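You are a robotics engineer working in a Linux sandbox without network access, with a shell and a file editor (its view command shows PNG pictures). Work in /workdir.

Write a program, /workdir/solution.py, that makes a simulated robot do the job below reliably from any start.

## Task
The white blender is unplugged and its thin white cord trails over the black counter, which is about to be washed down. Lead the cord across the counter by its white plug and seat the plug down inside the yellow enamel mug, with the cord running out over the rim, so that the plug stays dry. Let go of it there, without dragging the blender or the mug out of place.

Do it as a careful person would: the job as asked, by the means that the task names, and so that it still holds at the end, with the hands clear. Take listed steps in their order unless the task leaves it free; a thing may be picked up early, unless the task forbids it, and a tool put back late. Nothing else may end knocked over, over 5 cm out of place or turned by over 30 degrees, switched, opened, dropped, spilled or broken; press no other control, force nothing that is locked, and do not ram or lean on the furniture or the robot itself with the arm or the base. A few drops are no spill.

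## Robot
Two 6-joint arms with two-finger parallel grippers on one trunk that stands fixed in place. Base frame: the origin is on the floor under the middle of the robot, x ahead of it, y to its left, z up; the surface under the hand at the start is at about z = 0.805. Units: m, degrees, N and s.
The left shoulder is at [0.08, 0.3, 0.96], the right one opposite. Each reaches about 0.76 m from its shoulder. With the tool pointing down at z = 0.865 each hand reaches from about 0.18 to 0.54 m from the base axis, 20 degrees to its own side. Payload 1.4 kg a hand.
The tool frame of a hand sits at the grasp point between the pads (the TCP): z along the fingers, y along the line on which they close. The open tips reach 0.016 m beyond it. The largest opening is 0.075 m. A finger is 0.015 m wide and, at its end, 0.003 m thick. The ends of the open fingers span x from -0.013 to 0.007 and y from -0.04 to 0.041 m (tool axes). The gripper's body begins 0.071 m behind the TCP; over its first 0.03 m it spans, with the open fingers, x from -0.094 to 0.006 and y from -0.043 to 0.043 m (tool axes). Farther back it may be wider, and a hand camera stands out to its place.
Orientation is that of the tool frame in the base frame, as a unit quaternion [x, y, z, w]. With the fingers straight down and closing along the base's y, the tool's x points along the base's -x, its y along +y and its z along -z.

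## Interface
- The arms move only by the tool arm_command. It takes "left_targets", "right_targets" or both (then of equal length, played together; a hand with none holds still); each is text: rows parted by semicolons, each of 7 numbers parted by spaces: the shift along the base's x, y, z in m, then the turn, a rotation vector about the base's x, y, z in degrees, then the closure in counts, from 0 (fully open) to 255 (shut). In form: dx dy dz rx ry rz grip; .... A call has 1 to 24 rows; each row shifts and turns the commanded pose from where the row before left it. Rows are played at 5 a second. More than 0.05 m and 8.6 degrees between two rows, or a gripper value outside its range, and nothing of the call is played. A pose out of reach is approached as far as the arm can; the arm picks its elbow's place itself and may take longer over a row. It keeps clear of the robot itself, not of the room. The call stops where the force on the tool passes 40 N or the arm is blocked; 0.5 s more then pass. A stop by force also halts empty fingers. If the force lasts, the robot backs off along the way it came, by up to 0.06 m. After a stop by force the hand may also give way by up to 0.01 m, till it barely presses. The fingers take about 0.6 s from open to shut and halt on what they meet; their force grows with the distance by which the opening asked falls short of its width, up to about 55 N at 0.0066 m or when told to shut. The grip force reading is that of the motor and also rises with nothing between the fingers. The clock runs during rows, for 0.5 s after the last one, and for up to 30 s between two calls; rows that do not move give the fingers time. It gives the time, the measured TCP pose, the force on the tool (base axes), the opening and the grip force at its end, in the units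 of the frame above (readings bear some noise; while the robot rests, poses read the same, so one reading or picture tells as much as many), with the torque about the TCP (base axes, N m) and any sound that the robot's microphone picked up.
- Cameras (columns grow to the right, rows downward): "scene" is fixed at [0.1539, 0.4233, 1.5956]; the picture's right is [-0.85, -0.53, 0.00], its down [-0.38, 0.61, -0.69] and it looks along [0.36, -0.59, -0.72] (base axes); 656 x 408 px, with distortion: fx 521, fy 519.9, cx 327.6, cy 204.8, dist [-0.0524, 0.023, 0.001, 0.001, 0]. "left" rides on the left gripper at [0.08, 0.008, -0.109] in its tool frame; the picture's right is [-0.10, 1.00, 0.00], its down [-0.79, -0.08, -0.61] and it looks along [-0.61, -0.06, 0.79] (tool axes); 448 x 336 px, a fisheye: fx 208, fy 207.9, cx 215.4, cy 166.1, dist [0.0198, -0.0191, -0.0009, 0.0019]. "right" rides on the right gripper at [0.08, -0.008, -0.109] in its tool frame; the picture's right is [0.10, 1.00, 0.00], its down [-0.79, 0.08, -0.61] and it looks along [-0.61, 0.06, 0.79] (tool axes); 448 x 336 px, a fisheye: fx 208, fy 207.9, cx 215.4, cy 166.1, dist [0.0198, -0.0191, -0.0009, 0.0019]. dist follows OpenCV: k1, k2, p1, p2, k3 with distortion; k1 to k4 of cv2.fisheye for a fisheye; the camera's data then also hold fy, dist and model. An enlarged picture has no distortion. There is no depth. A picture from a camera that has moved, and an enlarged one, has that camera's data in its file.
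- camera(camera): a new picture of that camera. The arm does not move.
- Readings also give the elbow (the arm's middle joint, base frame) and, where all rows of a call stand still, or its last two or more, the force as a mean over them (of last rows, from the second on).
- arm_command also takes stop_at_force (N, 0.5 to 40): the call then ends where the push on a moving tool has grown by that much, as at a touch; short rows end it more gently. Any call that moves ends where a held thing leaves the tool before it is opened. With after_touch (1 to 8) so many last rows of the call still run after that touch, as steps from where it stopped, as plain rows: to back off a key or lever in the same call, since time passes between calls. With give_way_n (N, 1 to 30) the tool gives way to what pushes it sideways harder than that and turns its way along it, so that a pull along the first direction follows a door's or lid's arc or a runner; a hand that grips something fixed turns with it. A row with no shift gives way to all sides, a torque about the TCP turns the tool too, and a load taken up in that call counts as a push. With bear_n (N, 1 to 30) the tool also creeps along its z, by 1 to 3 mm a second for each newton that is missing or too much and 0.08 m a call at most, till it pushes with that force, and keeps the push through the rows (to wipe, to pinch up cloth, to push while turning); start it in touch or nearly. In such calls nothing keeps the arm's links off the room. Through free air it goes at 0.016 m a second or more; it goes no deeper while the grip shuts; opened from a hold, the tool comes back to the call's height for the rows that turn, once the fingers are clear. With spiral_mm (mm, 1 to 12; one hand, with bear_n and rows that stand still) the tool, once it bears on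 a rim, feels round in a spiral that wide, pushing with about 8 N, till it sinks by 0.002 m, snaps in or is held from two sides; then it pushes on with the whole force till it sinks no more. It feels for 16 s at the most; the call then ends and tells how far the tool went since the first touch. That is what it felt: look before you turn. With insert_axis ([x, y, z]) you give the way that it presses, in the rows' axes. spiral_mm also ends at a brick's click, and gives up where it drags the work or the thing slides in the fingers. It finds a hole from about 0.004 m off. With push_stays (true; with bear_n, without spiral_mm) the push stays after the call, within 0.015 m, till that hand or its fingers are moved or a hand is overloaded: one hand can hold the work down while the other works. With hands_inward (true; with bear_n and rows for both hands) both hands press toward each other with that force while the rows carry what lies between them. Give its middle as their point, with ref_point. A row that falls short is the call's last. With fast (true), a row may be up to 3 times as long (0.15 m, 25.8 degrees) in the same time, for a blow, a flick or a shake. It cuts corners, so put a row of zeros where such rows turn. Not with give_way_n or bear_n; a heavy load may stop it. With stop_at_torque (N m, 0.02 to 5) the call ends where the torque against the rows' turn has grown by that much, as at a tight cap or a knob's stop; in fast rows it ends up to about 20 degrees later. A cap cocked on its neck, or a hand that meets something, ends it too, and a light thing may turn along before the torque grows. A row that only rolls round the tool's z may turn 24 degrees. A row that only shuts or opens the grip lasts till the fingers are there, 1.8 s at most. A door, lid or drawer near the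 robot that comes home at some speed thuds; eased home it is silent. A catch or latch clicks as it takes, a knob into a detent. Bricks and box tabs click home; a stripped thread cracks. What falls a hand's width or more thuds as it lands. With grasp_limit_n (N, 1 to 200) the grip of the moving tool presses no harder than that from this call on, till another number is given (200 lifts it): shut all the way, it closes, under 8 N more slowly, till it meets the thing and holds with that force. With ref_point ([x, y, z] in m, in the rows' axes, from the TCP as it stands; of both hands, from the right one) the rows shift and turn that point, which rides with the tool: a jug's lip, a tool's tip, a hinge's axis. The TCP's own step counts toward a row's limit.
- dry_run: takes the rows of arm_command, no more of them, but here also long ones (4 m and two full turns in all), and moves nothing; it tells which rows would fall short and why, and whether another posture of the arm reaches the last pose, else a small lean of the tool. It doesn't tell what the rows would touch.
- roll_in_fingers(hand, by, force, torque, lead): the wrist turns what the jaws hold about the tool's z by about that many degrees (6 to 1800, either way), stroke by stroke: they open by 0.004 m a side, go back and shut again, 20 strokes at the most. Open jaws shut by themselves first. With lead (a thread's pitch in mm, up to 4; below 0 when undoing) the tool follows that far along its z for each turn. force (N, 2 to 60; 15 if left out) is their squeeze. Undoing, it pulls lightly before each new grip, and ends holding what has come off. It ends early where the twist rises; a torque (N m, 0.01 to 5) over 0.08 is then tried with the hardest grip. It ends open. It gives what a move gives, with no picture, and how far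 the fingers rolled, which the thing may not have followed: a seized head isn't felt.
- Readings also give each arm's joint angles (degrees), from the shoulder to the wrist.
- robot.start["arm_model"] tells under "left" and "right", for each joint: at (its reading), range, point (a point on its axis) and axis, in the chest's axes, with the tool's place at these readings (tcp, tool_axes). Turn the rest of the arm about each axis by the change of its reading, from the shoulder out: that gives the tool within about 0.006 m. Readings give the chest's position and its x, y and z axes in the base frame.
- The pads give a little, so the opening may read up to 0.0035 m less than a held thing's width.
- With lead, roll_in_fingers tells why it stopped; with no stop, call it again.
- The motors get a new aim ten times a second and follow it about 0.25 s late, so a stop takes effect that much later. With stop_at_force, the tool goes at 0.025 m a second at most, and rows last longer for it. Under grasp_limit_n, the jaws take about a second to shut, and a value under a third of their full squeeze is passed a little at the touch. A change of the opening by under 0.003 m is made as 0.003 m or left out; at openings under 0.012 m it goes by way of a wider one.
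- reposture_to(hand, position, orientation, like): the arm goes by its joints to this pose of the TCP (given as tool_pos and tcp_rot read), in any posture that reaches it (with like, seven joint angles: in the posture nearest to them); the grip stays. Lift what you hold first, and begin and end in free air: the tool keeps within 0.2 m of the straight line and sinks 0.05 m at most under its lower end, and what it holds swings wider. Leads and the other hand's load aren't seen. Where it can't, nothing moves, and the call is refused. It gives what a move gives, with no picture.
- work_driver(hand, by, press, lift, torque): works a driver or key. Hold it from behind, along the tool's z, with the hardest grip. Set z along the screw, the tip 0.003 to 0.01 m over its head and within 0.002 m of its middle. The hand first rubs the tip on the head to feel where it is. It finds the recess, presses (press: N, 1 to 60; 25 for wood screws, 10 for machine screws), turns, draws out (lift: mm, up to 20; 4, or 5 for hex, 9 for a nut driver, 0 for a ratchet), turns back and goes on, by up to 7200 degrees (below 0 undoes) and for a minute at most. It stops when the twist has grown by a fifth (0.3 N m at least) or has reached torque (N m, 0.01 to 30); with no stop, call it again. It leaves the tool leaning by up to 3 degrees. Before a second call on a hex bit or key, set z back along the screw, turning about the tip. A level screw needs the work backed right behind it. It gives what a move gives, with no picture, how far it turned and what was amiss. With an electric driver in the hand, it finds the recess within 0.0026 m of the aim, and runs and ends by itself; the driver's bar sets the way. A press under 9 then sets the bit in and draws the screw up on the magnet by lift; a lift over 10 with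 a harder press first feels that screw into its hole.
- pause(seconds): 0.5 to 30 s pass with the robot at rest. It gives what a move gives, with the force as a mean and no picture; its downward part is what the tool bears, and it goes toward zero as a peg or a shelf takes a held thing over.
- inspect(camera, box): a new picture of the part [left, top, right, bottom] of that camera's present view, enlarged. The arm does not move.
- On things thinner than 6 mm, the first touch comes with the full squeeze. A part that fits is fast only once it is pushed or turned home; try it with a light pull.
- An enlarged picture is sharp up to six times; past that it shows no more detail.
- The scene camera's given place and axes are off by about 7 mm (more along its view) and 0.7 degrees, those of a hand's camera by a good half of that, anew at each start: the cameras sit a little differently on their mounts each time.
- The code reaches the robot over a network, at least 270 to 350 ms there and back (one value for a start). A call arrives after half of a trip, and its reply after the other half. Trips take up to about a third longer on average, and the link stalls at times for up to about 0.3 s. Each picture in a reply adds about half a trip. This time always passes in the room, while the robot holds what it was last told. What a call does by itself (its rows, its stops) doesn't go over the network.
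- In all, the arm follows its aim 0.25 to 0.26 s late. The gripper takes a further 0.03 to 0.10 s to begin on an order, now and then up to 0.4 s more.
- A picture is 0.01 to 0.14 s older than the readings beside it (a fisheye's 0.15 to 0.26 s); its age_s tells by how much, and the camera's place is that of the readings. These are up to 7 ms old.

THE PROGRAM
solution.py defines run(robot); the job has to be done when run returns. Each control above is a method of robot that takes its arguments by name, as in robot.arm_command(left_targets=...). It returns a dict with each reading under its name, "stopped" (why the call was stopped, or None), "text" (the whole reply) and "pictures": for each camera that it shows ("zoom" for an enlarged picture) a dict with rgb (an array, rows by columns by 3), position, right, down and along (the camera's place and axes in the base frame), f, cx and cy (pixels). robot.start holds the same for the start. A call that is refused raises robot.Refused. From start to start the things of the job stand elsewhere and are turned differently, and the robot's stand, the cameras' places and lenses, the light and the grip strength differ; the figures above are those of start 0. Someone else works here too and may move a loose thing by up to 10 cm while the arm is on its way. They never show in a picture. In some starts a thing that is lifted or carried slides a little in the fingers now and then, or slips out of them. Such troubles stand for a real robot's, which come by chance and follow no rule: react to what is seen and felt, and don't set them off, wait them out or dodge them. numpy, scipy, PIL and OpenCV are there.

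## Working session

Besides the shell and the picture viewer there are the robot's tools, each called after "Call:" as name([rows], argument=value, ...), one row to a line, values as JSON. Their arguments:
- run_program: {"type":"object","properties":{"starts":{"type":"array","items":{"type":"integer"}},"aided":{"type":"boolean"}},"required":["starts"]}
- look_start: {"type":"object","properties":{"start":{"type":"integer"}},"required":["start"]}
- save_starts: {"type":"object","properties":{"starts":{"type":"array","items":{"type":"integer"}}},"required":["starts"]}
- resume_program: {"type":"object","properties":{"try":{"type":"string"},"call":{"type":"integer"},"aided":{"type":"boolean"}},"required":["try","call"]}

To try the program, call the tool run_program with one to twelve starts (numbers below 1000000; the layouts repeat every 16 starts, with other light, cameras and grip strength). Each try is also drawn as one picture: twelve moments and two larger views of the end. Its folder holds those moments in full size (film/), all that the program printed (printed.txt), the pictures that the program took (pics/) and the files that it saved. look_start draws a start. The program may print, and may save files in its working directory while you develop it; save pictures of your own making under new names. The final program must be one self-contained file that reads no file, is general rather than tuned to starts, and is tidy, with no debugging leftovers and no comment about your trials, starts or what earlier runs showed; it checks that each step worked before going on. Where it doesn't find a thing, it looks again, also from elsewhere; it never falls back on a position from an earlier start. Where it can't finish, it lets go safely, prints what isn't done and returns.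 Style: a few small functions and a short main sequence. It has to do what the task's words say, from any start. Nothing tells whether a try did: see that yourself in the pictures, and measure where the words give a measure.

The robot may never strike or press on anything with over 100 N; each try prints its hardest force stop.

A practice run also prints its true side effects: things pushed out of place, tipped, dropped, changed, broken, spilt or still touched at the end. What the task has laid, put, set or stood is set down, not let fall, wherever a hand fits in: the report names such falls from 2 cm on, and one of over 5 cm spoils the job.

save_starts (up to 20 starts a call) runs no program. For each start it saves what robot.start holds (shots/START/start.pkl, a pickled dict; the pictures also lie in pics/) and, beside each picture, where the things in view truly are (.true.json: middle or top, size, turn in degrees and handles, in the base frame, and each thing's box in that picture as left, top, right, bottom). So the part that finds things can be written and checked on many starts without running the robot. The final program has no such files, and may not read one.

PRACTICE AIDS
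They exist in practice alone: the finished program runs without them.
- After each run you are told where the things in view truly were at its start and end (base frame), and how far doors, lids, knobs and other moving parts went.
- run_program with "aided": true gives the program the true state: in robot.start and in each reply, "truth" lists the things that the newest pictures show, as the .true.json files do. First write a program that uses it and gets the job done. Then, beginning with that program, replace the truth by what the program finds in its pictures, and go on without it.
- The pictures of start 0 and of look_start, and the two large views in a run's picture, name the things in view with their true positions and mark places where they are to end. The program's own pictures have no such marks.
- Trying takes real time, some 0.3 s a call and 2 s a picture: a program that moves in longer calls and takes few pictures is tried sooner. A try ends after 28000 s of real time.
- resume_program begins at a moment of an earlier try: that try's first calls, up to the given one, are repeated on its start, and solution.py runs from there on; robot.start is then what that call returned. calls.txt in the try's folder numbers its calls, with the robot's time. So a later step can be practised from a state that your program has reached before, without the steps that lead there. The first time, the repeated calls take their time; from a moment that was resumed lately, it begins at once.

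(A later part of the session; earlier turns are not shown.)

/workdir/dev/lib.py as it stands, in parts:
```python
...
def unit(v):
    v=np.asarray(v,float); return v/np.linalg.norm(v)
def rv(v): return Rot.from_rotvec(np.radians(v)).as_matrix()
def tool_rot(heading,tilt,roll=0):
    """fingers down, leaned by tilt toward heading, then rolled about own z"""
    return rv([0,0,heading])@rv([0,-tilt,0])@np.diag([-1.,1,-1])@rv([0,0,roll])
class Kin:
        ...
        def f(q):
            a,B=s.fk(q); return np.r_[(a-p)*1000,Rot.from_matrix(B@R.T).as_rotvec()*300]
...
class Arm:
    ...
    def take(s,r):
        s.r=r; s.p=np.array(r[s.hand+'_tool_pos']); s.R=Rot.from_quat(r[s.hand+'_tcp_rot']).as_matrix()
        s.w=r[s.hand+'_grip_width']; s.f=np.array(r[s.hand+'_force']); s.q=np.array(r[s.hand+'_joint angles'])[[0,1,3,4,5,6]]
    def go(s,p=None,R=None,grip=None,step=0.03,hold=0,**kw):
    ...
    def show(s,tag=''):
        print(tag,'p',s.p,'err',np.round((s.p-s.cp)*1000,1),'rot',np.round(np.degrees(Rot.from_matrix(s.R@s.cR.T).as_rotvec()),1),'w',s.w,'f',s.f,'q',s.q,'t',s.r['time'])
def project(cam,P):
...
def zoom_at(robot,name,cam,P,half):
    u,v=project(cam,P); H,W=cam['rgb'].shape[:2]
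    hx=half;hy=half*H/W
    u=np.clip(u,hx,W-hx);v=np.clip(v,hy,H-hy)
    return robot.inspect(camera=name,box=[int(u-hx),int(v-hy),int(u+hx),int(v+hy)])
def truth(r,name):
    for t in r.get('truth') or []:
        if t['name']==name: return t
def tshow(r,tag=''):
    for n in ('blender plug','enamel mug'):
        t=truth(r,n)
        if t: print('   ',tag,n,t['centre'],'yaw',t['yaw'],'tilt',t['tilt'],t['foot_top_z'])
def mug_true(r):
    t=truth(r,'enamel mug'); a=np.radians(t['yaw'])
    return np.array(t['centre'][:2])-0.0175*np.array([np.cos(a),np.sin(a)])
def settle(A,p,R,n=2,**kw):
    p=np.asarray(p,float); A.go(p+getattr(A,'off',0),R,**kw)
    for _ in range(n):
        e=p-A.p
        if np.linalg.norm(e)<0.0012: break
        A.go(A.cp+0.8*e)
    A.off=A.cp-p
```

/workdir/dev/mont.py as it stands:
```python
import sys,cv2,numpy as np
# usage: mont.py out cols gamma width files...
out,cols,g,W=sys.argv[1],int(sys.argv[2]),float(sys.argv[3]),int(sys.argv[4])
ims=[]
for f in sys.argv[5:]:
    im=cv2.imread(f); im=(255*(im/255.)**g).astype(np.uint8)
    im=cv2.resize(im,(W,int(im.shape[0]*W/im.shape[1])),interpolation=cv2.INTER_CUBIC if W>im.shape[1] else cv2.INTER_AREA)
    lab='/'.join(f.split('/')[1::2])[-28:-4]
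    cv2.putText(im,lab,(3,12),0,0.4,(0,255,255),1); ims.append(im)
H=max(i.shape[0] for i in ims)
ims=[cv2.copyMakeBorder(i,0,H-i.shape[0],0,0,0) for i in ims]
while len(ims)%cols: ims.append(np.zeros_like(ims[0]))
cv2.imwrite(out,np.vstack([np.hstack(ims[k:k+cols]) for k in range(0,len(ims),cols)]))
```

Call:
run_program(starts=[0], aided=true)

```text
start 0: the program ran to its end; ended at 43 s after 39 calls; force stops 0; side effects: none; picture: runs/005_start0/film.png
truly, at the start (base frame, m): blender plug middle [0.55, -0.153, 0.822], turned 95.0 degrees; enamel mug middle [0.559, 0.07, 0.845], turned 51.0 degrees; corner cupboard door bolt middle [0.372, 0.21, 0.657], slid to 0.0 (shut 0.0, open 0.03); slice of bread middle [0.449, -0.57, 0.825]; slice of bread middle [0.449, -0.57, 0.812]; coffee maker switch middle [0.7, 0.214, 0.821], turned to -12.0 degrees (shut -12.0, open 12.0); corner cupboard latch middle [0.37, 0.133, 0.604], turned to -0.0 degrees (shut 0.0, open 90.0); coffee carafe middle [0.762, 0.211, 0.904], turned -144.0 degrees; aluminium beaker middle [0.52, -0.685, 0.86], turned -90.0 degrees; sandwich press switch middle [0.629, -0.63, 0.833], turned to -7.0 degrees (shut -7.0, open 7.0); blender cord middle [0.79, -0.208, 0.815]; sandwich press plate middle [0.743, -0.52, 0.898], turned to -0.0 degrees (shut 0.0, open 100.0); big water bottle middle [0.795, 0.447, 0.982], turned -84.0 degrees; sandwich press middle [0.766, -0.52, 0.839], turned -90.0 degrees; blender dial middle [0.703, 0.001, 0.872], turned to 0.0 degrees (shut 0.0, open 100.0); coffee maker middle [0.81, 0.229, 0.955], turned -82.0 degrees
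truly, at the end (base frame, m): blender plug middle [0.538, 0.057, 0.859], turned -152.0 degrees; enamel mug middle [0.549, 0.057, 0.845], turned 49.0 degrees; corner cupboard door bolt middle [0.372, 0.21, 0.657], slid to 0.0 (shut 0.0, open 0.03); blender dial middle [0.703, 0.001, 0.872], turned to 0.0 degrees (shut 0.0, open 100.0); coffee maker switch middle [0.7, 0.214, 0.821], turned to -12.0 degrees (shut -12.0, open 12.0); corner cupboard latch middle [0.37, 0.133, 0.604], turned to -0.0 degrees (shut 0.0, open 90.0); blender cord middle [0.741, -0.11, 0.823]; coffee carafe middle [0.762, 0.211, 0.904], turned -144.0 degrees; blender middle [0.8, 0.015, 0.893], turned -82.0 degrees; blender rotor middle [0.8, 0.015, 0.987], turned to 0.0 degrees (shut 0.0, open 360.0); blender jug middle [0.797, 0.045, 1.079], turned 96.0 degrees; big water bottle middle [0.795, 0.447, 0.982], turned -84.0 degrees; coffee maker middle [0.81, 0.229, 0.955], turned -82.0 degrees
truly, parts that move: corner cupboard door bolt slides from 0 (shut) to 30 (open) mm: 0 at the start, 0 to 0 on the way, 0 at the end; coffee maker switch turns from -12 (shut) to 12 (open) degrees: -12 at the start, -12 to -12 on the way, -12 at the end; corner cupboard latch turns from 0 (shut) to 90 (open) degrees: -0 at the start, -0 to -0 on the way, -0 at the end; sandwich press switch turns from -7 (shut) to 7 (open) degrees: -7 at the start, -7 to -7 on the way, -7 at the end; sandwich press plate turns from 0 (shut) to 100 (open) degrees: -0 at the start, -0 to -0 on the way, -0 at the end; blender dial turns from 0 (shut) to 100 (open) degrees: 0 at the start, 0 to 0 on the way, 0 at the end; blender rotor turns from 0 (shut) to 360 (open) degrees: 0 at the start, 0 to 0 on the way, 0 at the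 end; coffee maker lid turns from 0 (shut) to 93 (open) degrees: -0 at the start, -0 to -0 on the way, -0 at the end
0 tilt 90 [0.805, 0.839]
     enamel mug [0.559, 0.07, 0.845] yaw 51.0 tilt 0 [0.805, 0.885]
up p [ 0.5474 -0.153   0.8658] err [-2.7 -2.5 -9.3] rot [-0.4  1.1  0.1] w 0.0421 f [-3.6 -1.  -3.1] q [17.  52.7 53.6 57.2 93.7 11.3] t 13.6
     blender plug [0.545, -0.156, 0.851] yaw 1.0 tilt 90 [0.834, 0.869]
     enamel mug [0.559, 0.07, 0.845] yaw 51.0 tilt 0 [0.805, 0.885]
up2 p [ 0.5487 -0.1258  0.9305] err [-1.3 -2.8 -9.5] rot [-0.6  1.4 -0.8] w 0.0421 f [ 4.8  2.3 -0.5] q [20.3 35.2 73.1 38.4 93.5  5. ] t 16.4
     blender plug [0.55, -0.129, 0.915] yaw -165.0 tilt 91 [0.894, 0.936]
     enamel mug [0.559, 0.07, 0.845] yaw 51.0 tilt 0 [0.805, 0.885]
over p [0.5431 0.0525 0.9394] err [-1.5 -4.9 -0.2] rot [-0.2  0.5 -0.6] w 0.0421 f [-7.3 -6.  -2.7] q [36.2 45.8 58.4 31.4 90.4  0.6] t 21.6
     blender plug [0.547, 0.05, 0.922] yaw -144.0 tilt 91 [0.899, 0.946]
     enamel mug [0.559, 0.07, 0.845] yaw 51.0 tilt 0 [0.805, 0.885]
z0.910 p [0.5422 0.0528 0.9081] err [-1.8 -3.4  2. ] rot [-0.3  0.6 -0.5] w 0.0421 f [-0.3  1.   0.5] q [36.3 46.2 64.8 24.6 90.4  0.7] t 25.6
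     blender plug [0.546, 0.05, 0.891] yaw -144.0 tilt 91 [0.867, 0.915]
     enamel mug [0.559, 0.07, 0.845] yaw 51.0 tilt 0 [0.805, 0.885]
z0.890 p [0.5448 0.0545 0.8879] err [2.7 0.8 5.9] rot [ 0.7 -0.5 -0.5] w 0.0421 f [2.9 4.2 4. ] q [36.2 46.7 69.4 18.  90.2  0.6] t 29.4
     blender plug [0.548, 0.053, 0.871] yaw -144.0 tilt 92 [0.847, 0.895]
     enamel mug [0.56, 0.067, 0.845] yaw 49.0 tilt 0 [0.805, 0.885]
z0.875 p [0.5477 0.0567 0.8834] err [ 8.4  6.9 23.4] rot [ 2.4 -2.7 -0.2] w 0.0421 f [3.5 2.8 4.6] q [36.1 46.1 73.2 12.1 90.   0.5] t 33.0
     blender plug [0.551, 0.056, 0.867] yaw -143.0 tilt 92 [0.843, 0.892]
     enamel mug [0.561, 0.065, 0.845] yaw 50.0 tilt 0 [0.805, 0.885]
open p [0.55   0.0579 0.8864] err [10.7  8.1 26.4] rot [ 2.8 -3.4  0. ] w 0.0491 f [3.3 3.8 4. ] q [36.1 45.9 73.5 11.1 89.9  0.3] t 35.8
     blender plug [0.547, 0.063, 0.863] yaw -138.0 tilt 124 [0.831, 0.896]
     enamel mug [0.56, 0.065, 0.845] yaw 49.0 tilt 0 [0.805, 0.885]
out p [0.5267 0.0399 0.9187] err [ -2.6   0.1 -11.3] rot [-0.4  0.9 -0.1] w 0.0491 f [ 0.3  0.2 -2.1] q [36.  40.9 71.5 23.6 89.9  0.2] t 39.1
     blender plug [0.538, 0.057, 0.859] yaw -152.0 tilt 117 [0.827, 0.891]
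     enamel mug [0.549, 0.057, 0.845] yaw 49.0 tilt 0 [0.805, 0.885]
     blender plug [0.538, 0.057, 0.859] yaw -152.0 tilt 117 [0.827, 0.891]
     enamel mug [0.549, 0.057, 0.845] yaw 49.0 tilt 0 [0.805, 0.885]
```

```bash
cd /workdir; P=runs/005_start0/pics; head -7 runs/005_start0/printed.txt; Z=($(ls $P/*zoom.png)); python3 dev/mont.py viz/a.png 3 0.6 440 ${Z[0]} ${Z[1]} ${Z[2]} ${Z[4]} ${Z[5]} ${Z[7]} ${Z[8]} ${Z[9]} ${Z[10]};  Z=($(ls $P/*right.png)); python3 dev/mont.py viz/b.png 3 0.6 448 ${Z[1]} ${Z[2]} ${Z[5]} ${Z[6]} ${Z[8]} ${Z[10]}
```

```text
at p [ 0.55   -0.1531  0.8399] err [-0.1 -2.6  4.8] rot [-0.2 -0.6  0.1] w 0.0749 f [-2.8 -1.8  0.4] q [17.  52.2 60.6 49.  94.1 11.3] t 6.0
     blender plug [0.55, -0.153, 0.822] yaw 95.0 tilt 90 [0.805, 0.839]
     enamel mug [0.559, 0.07, 0.845] yaw 51.0 tilt 0 [0.805, 0.885]
shut p [ 0.5496 -0.1523  0.8364] err [-0.5 -1.8  1.3] rot [ 0.  -0.2  0.1] w 0.0421 f [-2.3 -1.  -0.2] q [17.  52.7 60.5 49.  93.7 11.3] t 10.8
     blender plug [0.548, -0.155, 0.822] yaw -88.0 tilt 90 [0.805, 0.839]
     enamel mug [0.559, 0.07, 0.845] yaw 51.0 tilt 0 [0.805, 0.885]
up p [ 0.5474 -0.153   0.8658] err [-2.7 -2.5 -9.3] rot [-0.4  1.1  0.1] w 0.0421 f [-3.6 -1.  -3.1] q [17.  52.7 53.6 57.2 93.7 11.3] t 13.6
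```

View /workdir/viz/a.png

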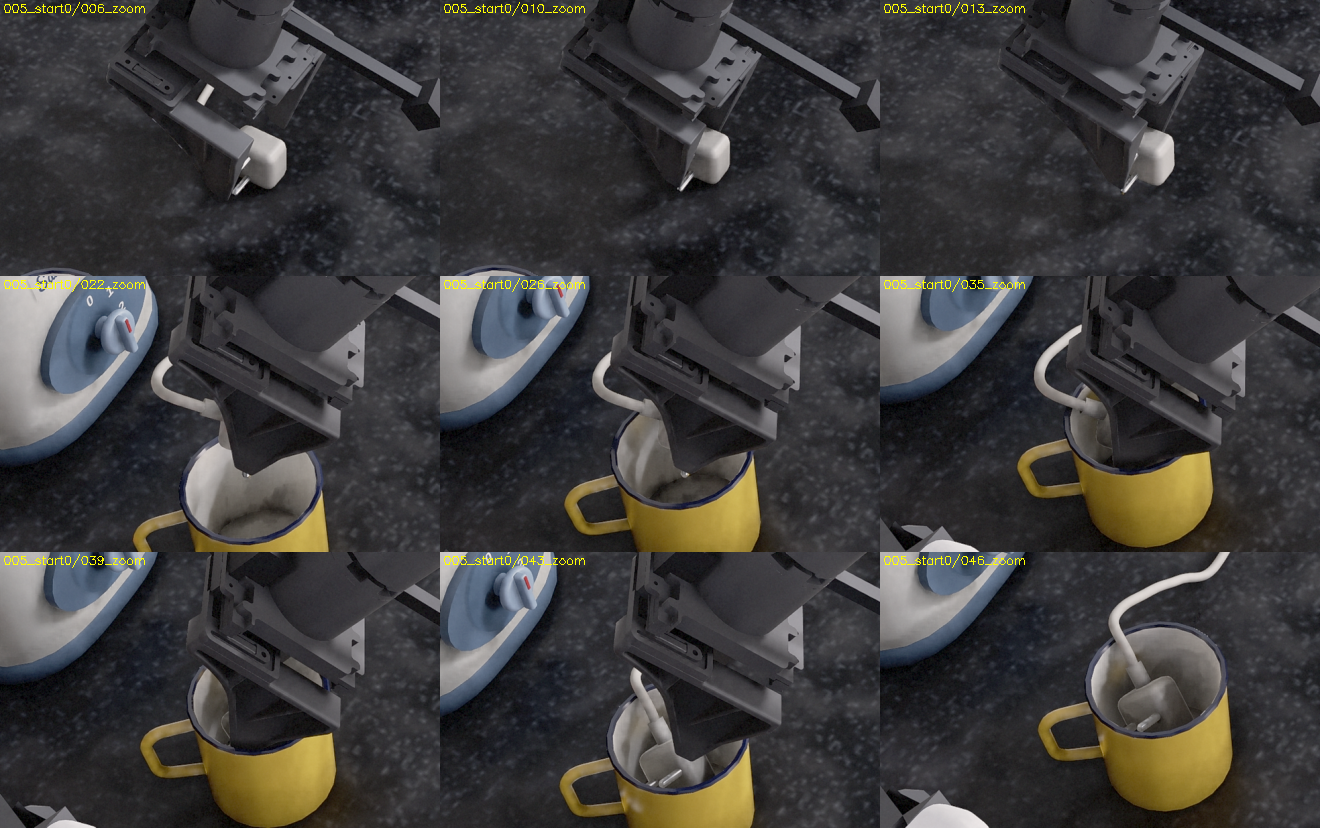

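View /workdir/viz/b.png

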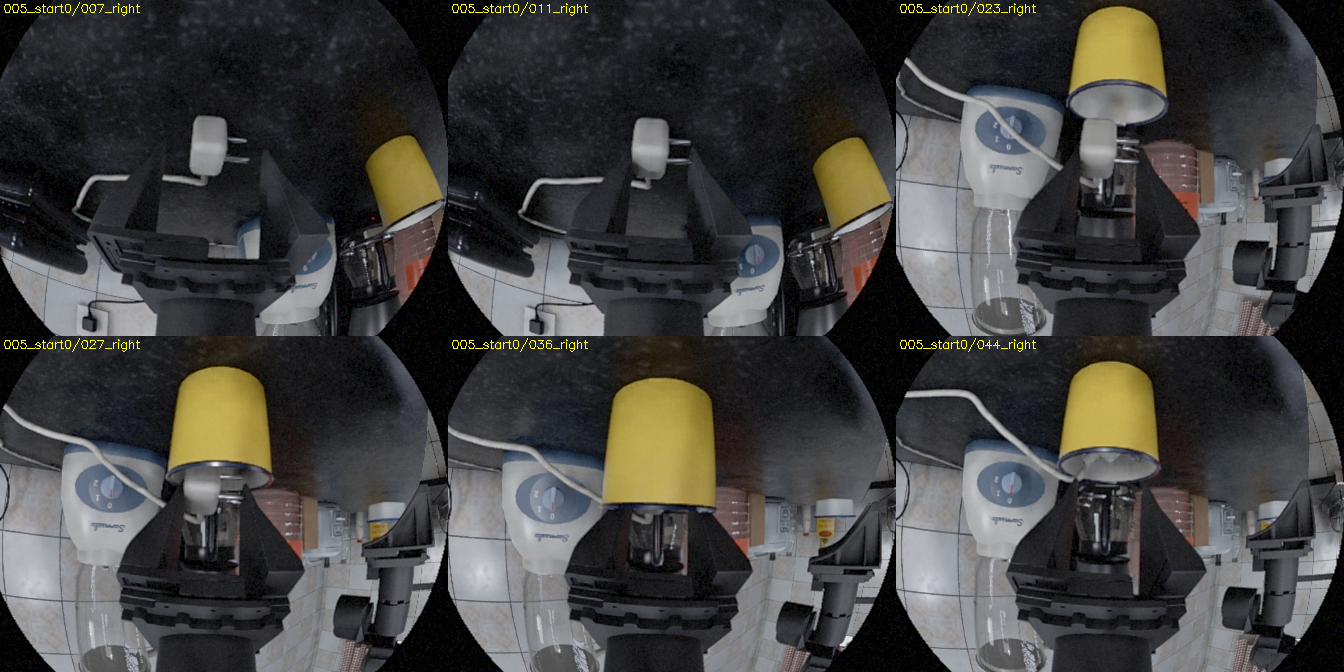

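```bash
cd /workdir; cat > dev/e4.py <<'EOF'
def run(robot):
    np.set_printoptions(precision=4,suppress=True)
    S=robot.start['pictures']['scene']
    t=truth(robot.start,'blender plug'); c=np.array(t['centre']); h=t['yaw']-90
    u=np.array([np.cos(np.radians(h)),np.sin(np.radians(h)),0]); n=np.array([-u[1],u[0],0])
    mug=mug_true(robot.start)
    A=Arm(robot,'right')
    def snap(tag):
        A.show(tag); r=zoom_at(robot,'scene',S,A.p,60); tshow(r); robot.camera(camera='right')
    R=tool_rot(h,14,0)
    g=c-0.0095*n+0.006*u
    A.go(g+[0,0,0.07],tool_rot(h,24,0))
    settle(A,g+[0,0,0.017],R,step=0.015); snap('at')
    A.go(grip=255,grasp_limit_n=15,hold=3); snap('shut')
    A.go(A.cp+[0,0,0.04],R,step=0.01); snap('up')
EOF
cat dev/lib.py dev/e4.py > solution.py; sed -i "s/for n in ('blender plug','enamel mug'):/for n in ('blender plug','enamel mug')[:2 if tag else 1]:/" dev/lib.py; cat dev/lib.py dev/e4.py > solution.py
```

```text
(no output)
```

Call:
run_program(starts=[0], aided=true)

```text
start 0: the program ran to its end; ended at 17 s after 12 calls; force stops 0; side effects: none; picture: runs/006_start0/film.png
truly, at the start (base frame, m): blender plug middle [0.55, -0.153, 0.822], turned 95.0 degrees; enamel mug middle [0.559, 0.07, 0.845], turned 51.0 degrees; corner cupboard door bolt middle [0.372, 0.21, 0.657], slid to 0.0 (shut 0.0, open 0.03); slice of bread middle [0.449, -0.57, 0.825]; slice of bread middle [0.449, -0.57, 0.812]; coffee maker switch middle [0.7, 0.214, 0.821], turned to -12.0 degrees (shut -12.0, open 12.0); corner cupboard latch middle [0.37, 0.133, 0.604], turned to -0.0 degrees (shut 0.0, open 90.0); coffee carafe middle [0.762, 0.211, 0.904], turned -144.0 degrees; aluminium beaker middle [0.52, -0.685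, 0.86], turned -90.0 degrees; sandwich press switch middle [0.629, -0.63, 0.833], turned to -7.0 degrees (shut -7.0, open 7.0); blender cord middle [0.79, -0.208, 0.815]; sandwich press plate middle [0.743, -0.52, 0.898], turned to -0.0 degrees (shut 0.0, open 100.0); big water bottle middle [0.795, 0.447, 0.982], turned -84.0 degrees; sandwich press middle [0.766, -0.52, 0.839], turned -90.0 degrees; blender dial middle [0.703, 0.001, 0.872], turned to 0.0 degrees (shut 0.0, open 100.0); coffee maker middle [0.81, 0.229, 0.955], turned -82.0 degrees
truly, at the end (base frame, m): blender plug middle [0.542, -0.155, 0.822], turned 96.0 degrees; enamel mug middle [0.559, 0.07, 0.845], turned 51.0 degrees; blender dial middle [0.703, 0.001, 0.872], turned to 0.0 degrees (shut 0.0, open 100.0); blender cord middle [0.788, -0.207, 0.813]; corner cupboard door bolt middle [0.372, 0.21, 0.657], slid to 0.0 (shut 0.0, open 0.03); blender middle [0.8, 0.015, 0.893], turned -82.0 degrees; coffee maker switch middle [0.7, 0.214, 0.821], turned to -12.0 degrees (shut -12.0, open 12.0); blender rotor middle [0.8, 0.015, 0.987], turned to 0.0 degrees (shut 0.0, open 360.0); corner cupboard latch middle [0.37, 0.133, 0.604], turned to -0.0 degrees (shut 0.0, open 90.0); blender jug middle [0.797, 0.045, 1.079], turned 96.0 degrees; sandwich press cord middle [0.895, -0.312, 0.884]; coffee carafe middle [0.762, 0.211, 0.904], turned -144.0 degrees; sandwich press plate middle [0.743, -0.52, 0.898], turned to -0.0 degrees (shut 0.0, open 100.0); sandwich press middle [0.766, -0.52, 0.839], turned -90.0 degrees; slice of bread middle [0.449, -0.57, 0.825]; slice of bread middle [0.449, -0.57, 0.812]
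truly, parts that move: corner cupboard door bolt slides from 0 (shut) to 30 (open) mm: 0 at the start, 0 to 0 on the way, 0 at the end; coffee maker switch turns from -12 (shut) to 12 (open) degrees: -12 at the start, -12 to -12 on the way, -12 at the end; corner cupboard latch turns from 0 (shut) to 90 (open) degrees: -0 at the start, -0 to -0 on the way, -0 at the end; sandwich press switch turns from -7 (shut) to 7 (open) degrees: -7 at the start, -7 to -7 on the way, -7 at the end; sandwich press plate turns from 0 (shut) to 100 (open) degrees: -0 at the start, -0 to -0 on the way, -0 at the end; blender dial turns from 0 (shut) to 100 (open) degrees: 0 at the start, 0 to 0 on the way, 0 at the end; blender rotor turns from 0 (shut) to 360 (open) degrees: 0 at the start, 0 to 0 on the way, 0 at the end
at p [ 0.5556 -0.1623  0.8366] err [ 0.5 -0.9  3. ] rot [-0.2 -0.2  0.3] w 0.0749 f [2.3 0.2 0.6] q [15.6 59.3 47.8 59.  92.7  9.9] t 6.0
     blender plug [0.55, -0.153, 0.822] yaw 95.0 tilt 90 [0.805, 0.839]
shut p [ 0.5542 -0.1618  0.8338] err [-0.9 -0.4  0.2] rot [-0.1  0.1  0.2] w 0.0238 f [ 1.8  0.8 -0.1] q [15.6 59.3 48.4 58.7 92.6 10.1] t 12.0
     blender plug [0.543, -0.155, 0.822] yaw -86.0 tilt 90 [0.805, 0.839]
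STOP stopped in row 5 (right hand): the held thing left the tool; the commanded pose is now the measured one
up p [ 0.5544 -0.1625  0.8728] err [0. 0. 0.] rot [0. 0. 0.] w 0.0 f [-7.2 -2.1 -2.4] q [15.5 59.4 39.4 67.6 92.6 10.1] t 16.3
     blender plug [0.542, -0.155, 0.822] yaw 96.0 tilt 90 [0.805, 0.839]
```

```bash
cd /workdir; P=runs/006_start0/pics; Z=($(ls $P/*zoom.png)); Y=($(ls $P/*right.png)); python3 dev/mont.py viz/a.png 3 0.6 440 ${Z[@]} ${Y[@]:1}
```

```text
(no output)
```

View /workdir/viz/a.png

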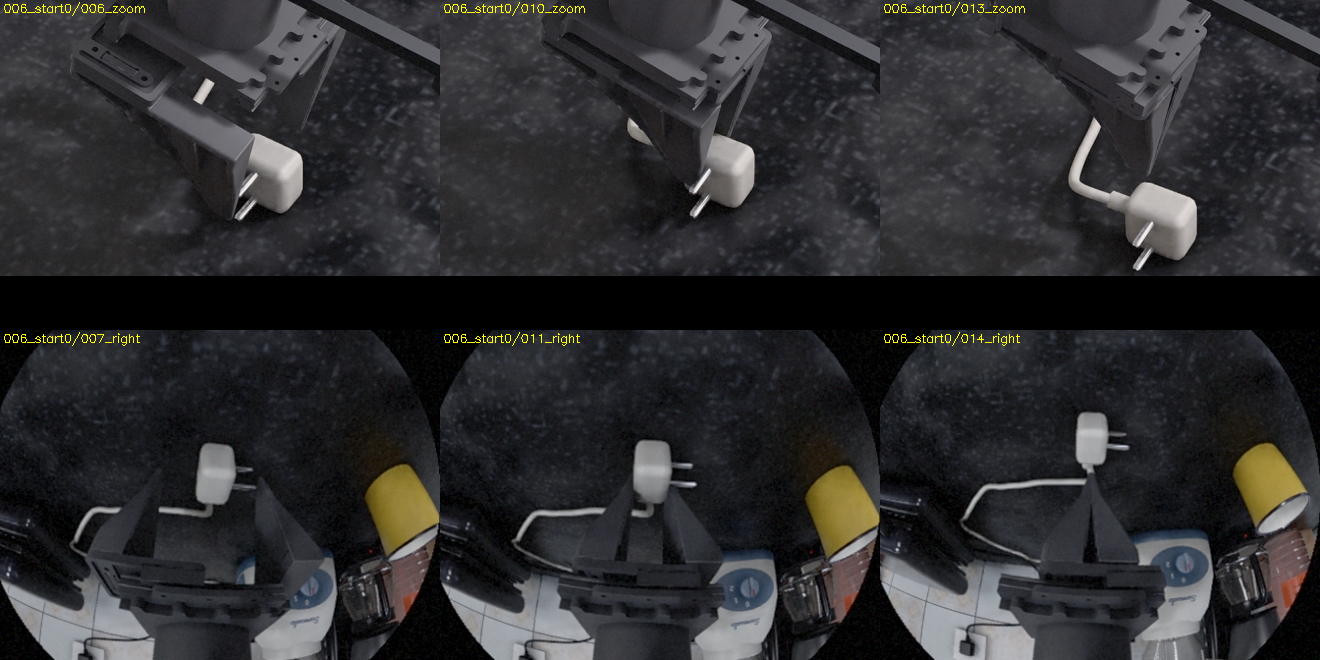

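```bash
cd /workdir; cat > dev/calib.py <<'EOF'
import sys,json,glob; sys.path.insert(0,'dev')
from lib import *
def load(f):
    c=json.load(open(f[:-4]+'.json')); c={k:(np.array(v) if isinstance(v,list) else v) for k,v in c.items()}
    c['rgb']=cv2.imread(f)[...,::-1].copy(); return c
def rays(pic,uv):
    xy=(uv-[pic['cx'],pic['cy']])/[pic['f'],pic.get('fy',pic['f'])]
    d=np.c_[xy,np.ones(len(xy))]
    return d@np.array([pic['right'],pic['down'],pic['along']])
RING=np.stack([np.cos(np.linspace(0,2*np.pi,24,endpoint=False)),np.sin(np.linspace(0,2*np.pi,24,endpoint=False))],1)
class View:
    def __init__(s,pic,c):
        s.o=pic['position']; s.d=np.linalg.norm(c-s.o); w=unit(c-s.o); a=unit(np.cross(pic['down'],w)); s.B=np.array([a,np.cross(w,a),w]).T
    def flat(s,d):
        d=d@s.B; return s.d*d[:,:2]/d[:,2:]
    def hull(s,P,r=0):
        d=P-s.o; q=s.flat(d)
        if r: q=(q[:,None]+(r*s.d/(d@s.B[:,2]))[:,None,None]*RING).reshape(-1,2)
        return q[cv2.convexHull((q*1000).astype(np.float32),returnPoints=False)[:,0]]
def sd(q,h):
    e=np.roll(h,-1,0)-h; n=np.c_[e[:,1],-e[:,0]]; n/=np.linalg.norm(n,axis=1)[:,None]+1e-12
    return (q@n.T-(h*n).sum(1)).max(1)
C8=np.array([[a,b,c] for a in(-1,1) for b in(-1,1) for c in(-1,1)],float)
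def parts(D):
    a,b,c,r,pl,pz,pr,sl,sr,sn=D
    ring=np.c_[np.zeros(24),RING]*sr
    return [(C8*(np.array([a,b,c])-r),r)]+[(np.array([[0,0,s*pz],[0,b+pl-pr,s*pz]]),pr) for s in(1,-1)]+[(np.r_[ring+[a,sn,0],ring+[a+sl,sn,0]],0)]
if __name__=='__main__':
    pics=[(load('runs/003_start2/pics/001_zoom.png'),[0.6,-0.153,0.822]),(load('runs/003_start2/pics/015_zoom.png'),[0.6,-0.153,0.822]),(load('runs/006_start0/pics/013_zoom.png'),[0.542,-0.155,0.822])]
    data=[]
    for p,c in pics:
        c=np.array(c)+[0,-0.0095,0]
        g=cv2.GaussianBlur(p['rgb'].min(2),(0,0),1.2); t,m=cv2.threshold(g,0,1,cv2.THRESH_OTSU)
        big=cv2.distanceTransform(m,cv2.DIST_L2,3); y,x=np.unravel_index(big.argmax(),big.shape)
        _,L=cv2.connectedComponents(m); m=(L==L[y,x]).astype(np.uint8)
        uv=max(cv2.findContours(m,cv2.RETR_EXTERNAL,cv2.CHAIN_APPROX_NONE)[0],key=len)[::3,0].astype(float)
        uv=uv[np.hypot(*(uv-[x,y]).T)<big.max()*2.6]
        d=unit(rays(p,np.array([[x,y]],float))[0]); c=p['position']+d*np.linalg.norm(c-p['position'])
        V=View(p,c); data.append((p,c,V,uv,V.flat(rays(p,uv))))
    D0=np.array([18,12,17,4.5,19,9.5,2.2,16,4.3,0.])
    def model(x,i):
        p,c,V,uv,q=data[i]; R=rv(x[10+6*i+3:10+6*i+6])@rv([0,0,5]); t=c+x[10+6*i:10+6*i+3]/1000
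        return [V.hull(P@R.T+t,r) for P,r in parts(x[:10]/1000)]
    def res(x):
        o=[]
        for i,(p,c,V,uv,q) in enumerate(data):
            o.append(1000*np.min([sd(q,h) for h in model(x,i)],0)); o.append(x[10+6*i:13+6*i]/50); o.append(x[13+6*i:16+6*i]/20)
        o.append([(x[2]-17)*10])
        return np.concatenate(o)
    x=np.r_[D0,np.zeros(18)]
    for fs in (1.5,0.5,0.15): x=least_squares(res,x,loss='cauchy',f_scale=fs,diff_step=None,x_scale=1).x
    print(x[:10].round(2)); print(x[10:].reshape(-1,6).round(1)); print(np.median(abs(res(x))))
    out=[]
    for i,(p,c,V,uv,q) in enumerate(data):
        im=p['rgb'][...,::-1].copy()
        for h in model(x,i):
            P=V.o+np.c_[h,np.full(len(h),V.d)]@V.B.T
            cv2.polylines(im,[np.int32(project(p,P)*16)],True,(0,0,255),1,cv2.LINE_AA,4)
        u,v=project(p,c).astype(int); im=cv2.copyMakeBorder(im,200,200,200,200,0); out.append(im[v:v+400,u:u+400])
    cv2.imwrite('viz/a.png',np.hstack(out))
EOF
python3 dev/calib.py
```

```text
[ 14.86   9.1   11.99   0.    17.9    7.77   1.29  36.09   1.72 -10.39]
[[-10.4 -25.6 -40.4 -18.6  -3.5  -0.1]
 [-20.6  -7.6  19.3   0.1   0.1  -4.9]
 [ -2.4  12.8   9.3 -15.3   5.2  -4.5]]
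0.30418355435941813
```

View /workdir/viz/a.png

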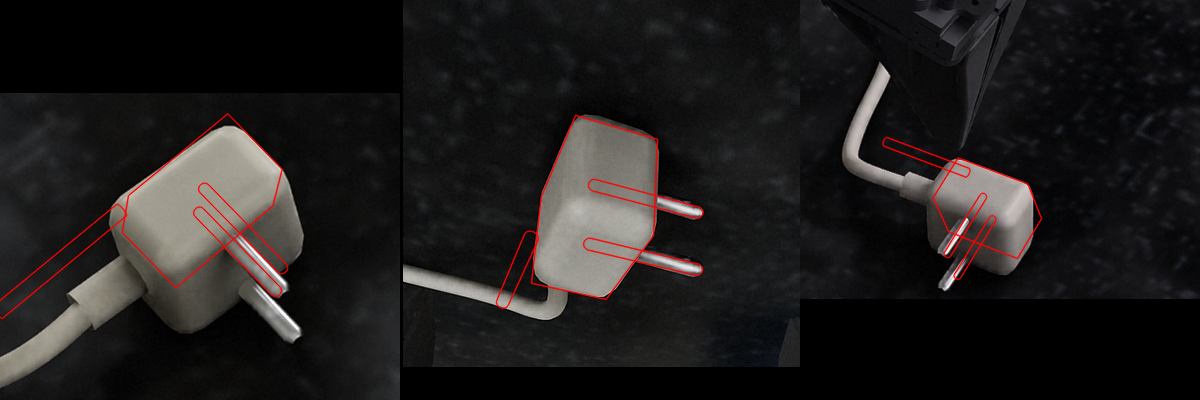

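```bash
cd /workdir; python3 - <<'EOF'
s=open('dev/calib.py').read()
s=s.replace("g=cv2.GaussianBlur(p['rgb'].min(2),(0,0),1.2);","g=cv2.GaussianBlur(np.uint8(255*(p['rgb'].mean(2)/255)**0.5),(0,0),1.0);")
s=s.replace("    for fs in (1.5,0.5,0.15): x=least_squares(res,x,loss='cauchy',f_scale=fs,diff_step=None,x_scale=1).x",
"""    for fs in (2,0.7): x[10:]=least_squares(lambda y:res(np.r_[D0,y]),x[10:],loss='cauchy',f_scale=fs).x
    print(x[10:].reshape(-1,6).round(1))
    for fs in (0.4,0.15): x=least_squares(res,x,loss='cauchy',f_scale=fs).x""")
s=s.replace("o.append([(x[2]-17)*10])","o+= [[(x[2]-17)/10]]*300; o.append((x[:10]-D0)/10)")
s=s.replace("o+= [[(x[2]-17)/10]]*300","o.append(np.full(300,x[2]-17))")
open('dev/calib.py','w').write(s)
EOF
python3 dev/calib.py
```

```text
[[-18.5 -56.4 -93.8  -9.8   7.1  -6.2]
 [  5.6  -0.1  -0.2   1.3  -1.1  -5.5]
 [ 20.  -19.9 -34.5  -9.4   1.   -4.1]]
[18.19 12.16 17.    5.04 20.34  9.91  1.67 38.26  4.5  -1.63]
[[ -20.8  -61.5 -102.4   -7.6    6.8   -6.7]
 [   6.4    0.2   -0.9    1.6   -3.    -6. ]
 [  21.4  -22.3  -38.1   -7.1    2.    -2.1]]
0.0895956543205288
```

View /workdir/viz/a.png

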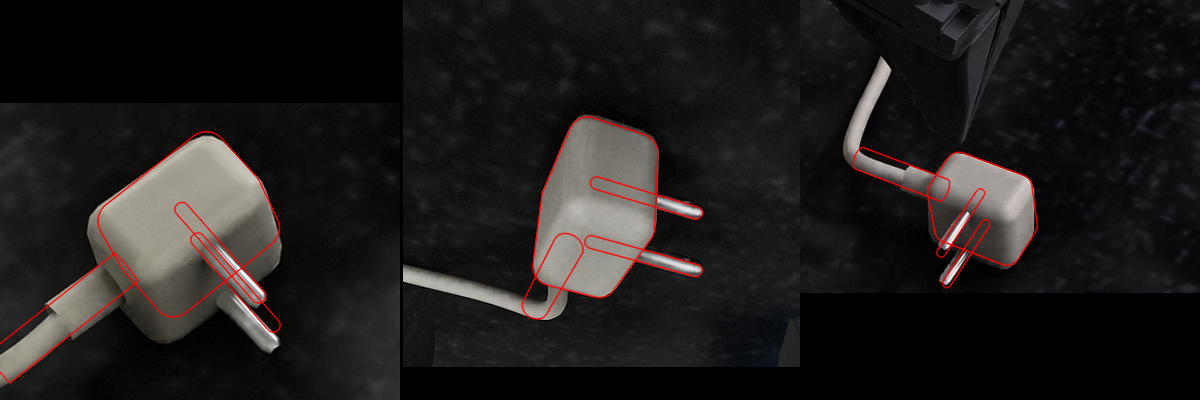

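```bash
cd /workdir; cat > dev/e5.py <<'EOF'
import pickle
def run(robot):
    np.set_printoptions(precision=4,suppress=True)
    out={}
    t=truth(robot.start,'blender plug'); c=np.array(t['centre']); h=t['yaw']%180-90; mug=np.r_[mug_true(robot.start),0.845]
    out['plug']=c; out['mug']=mug; out['h']=h
    def rec(k,A,r): out[k]=dict(p=A.p,R=A.R,w=A.w,pic=list(r['pictures'].values())[0])
    A=Arm(robot,'right'); L=Arm(robot,'left')
    for B,s in ((A,-1),(L,1)):
        B.go([0.45,s*0.28,1.15],tool_rot(0,78),step=0.045)
        r=robot.camera(camera=B.hand); rec(B.hand+'wall',B,r); cam=r['pictures'][B.hand]
        rec(B.hand+'tips',B,zoom_at(robot,B.hand,cam,B.p+B.R@[0.003,0,0.005],80))
    rec('scene',A,robot.camera(camera='scene'))
    A.go([0.45,-0.12,1.02],tool_rot(20,22),step=0.045); r=robot.camera(camera='right'); rec('survey',A,r); cam=r['pictures']['right']
    rec('plugfar',A,zoom_at(robot,'right',cam,c,37))
    rec('mugfar',A,zoom_at(robot,'right',cam,mug,60))
    A.go(c+[-0.015,-0.01,0.075],tool_rot(h,50 if c[0]>0.62 else 38),step=0.045); r=robot.camera(camera='right'); rec('near',A,r); cam=r['pictures']['right']
    rec('plugnear',A,zoom_at(robot,'right',cam,c,55))
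    A.show('a'); A.take(robot.pause(seconds=2)); A.show('b'); A.go(hold=8); A.show('c')
    pickle.dump(out,open('data.pkl','wb'))
EOF
cat dev/lib.py dev/e5.py > solution.py
```

```text
(no output)
```

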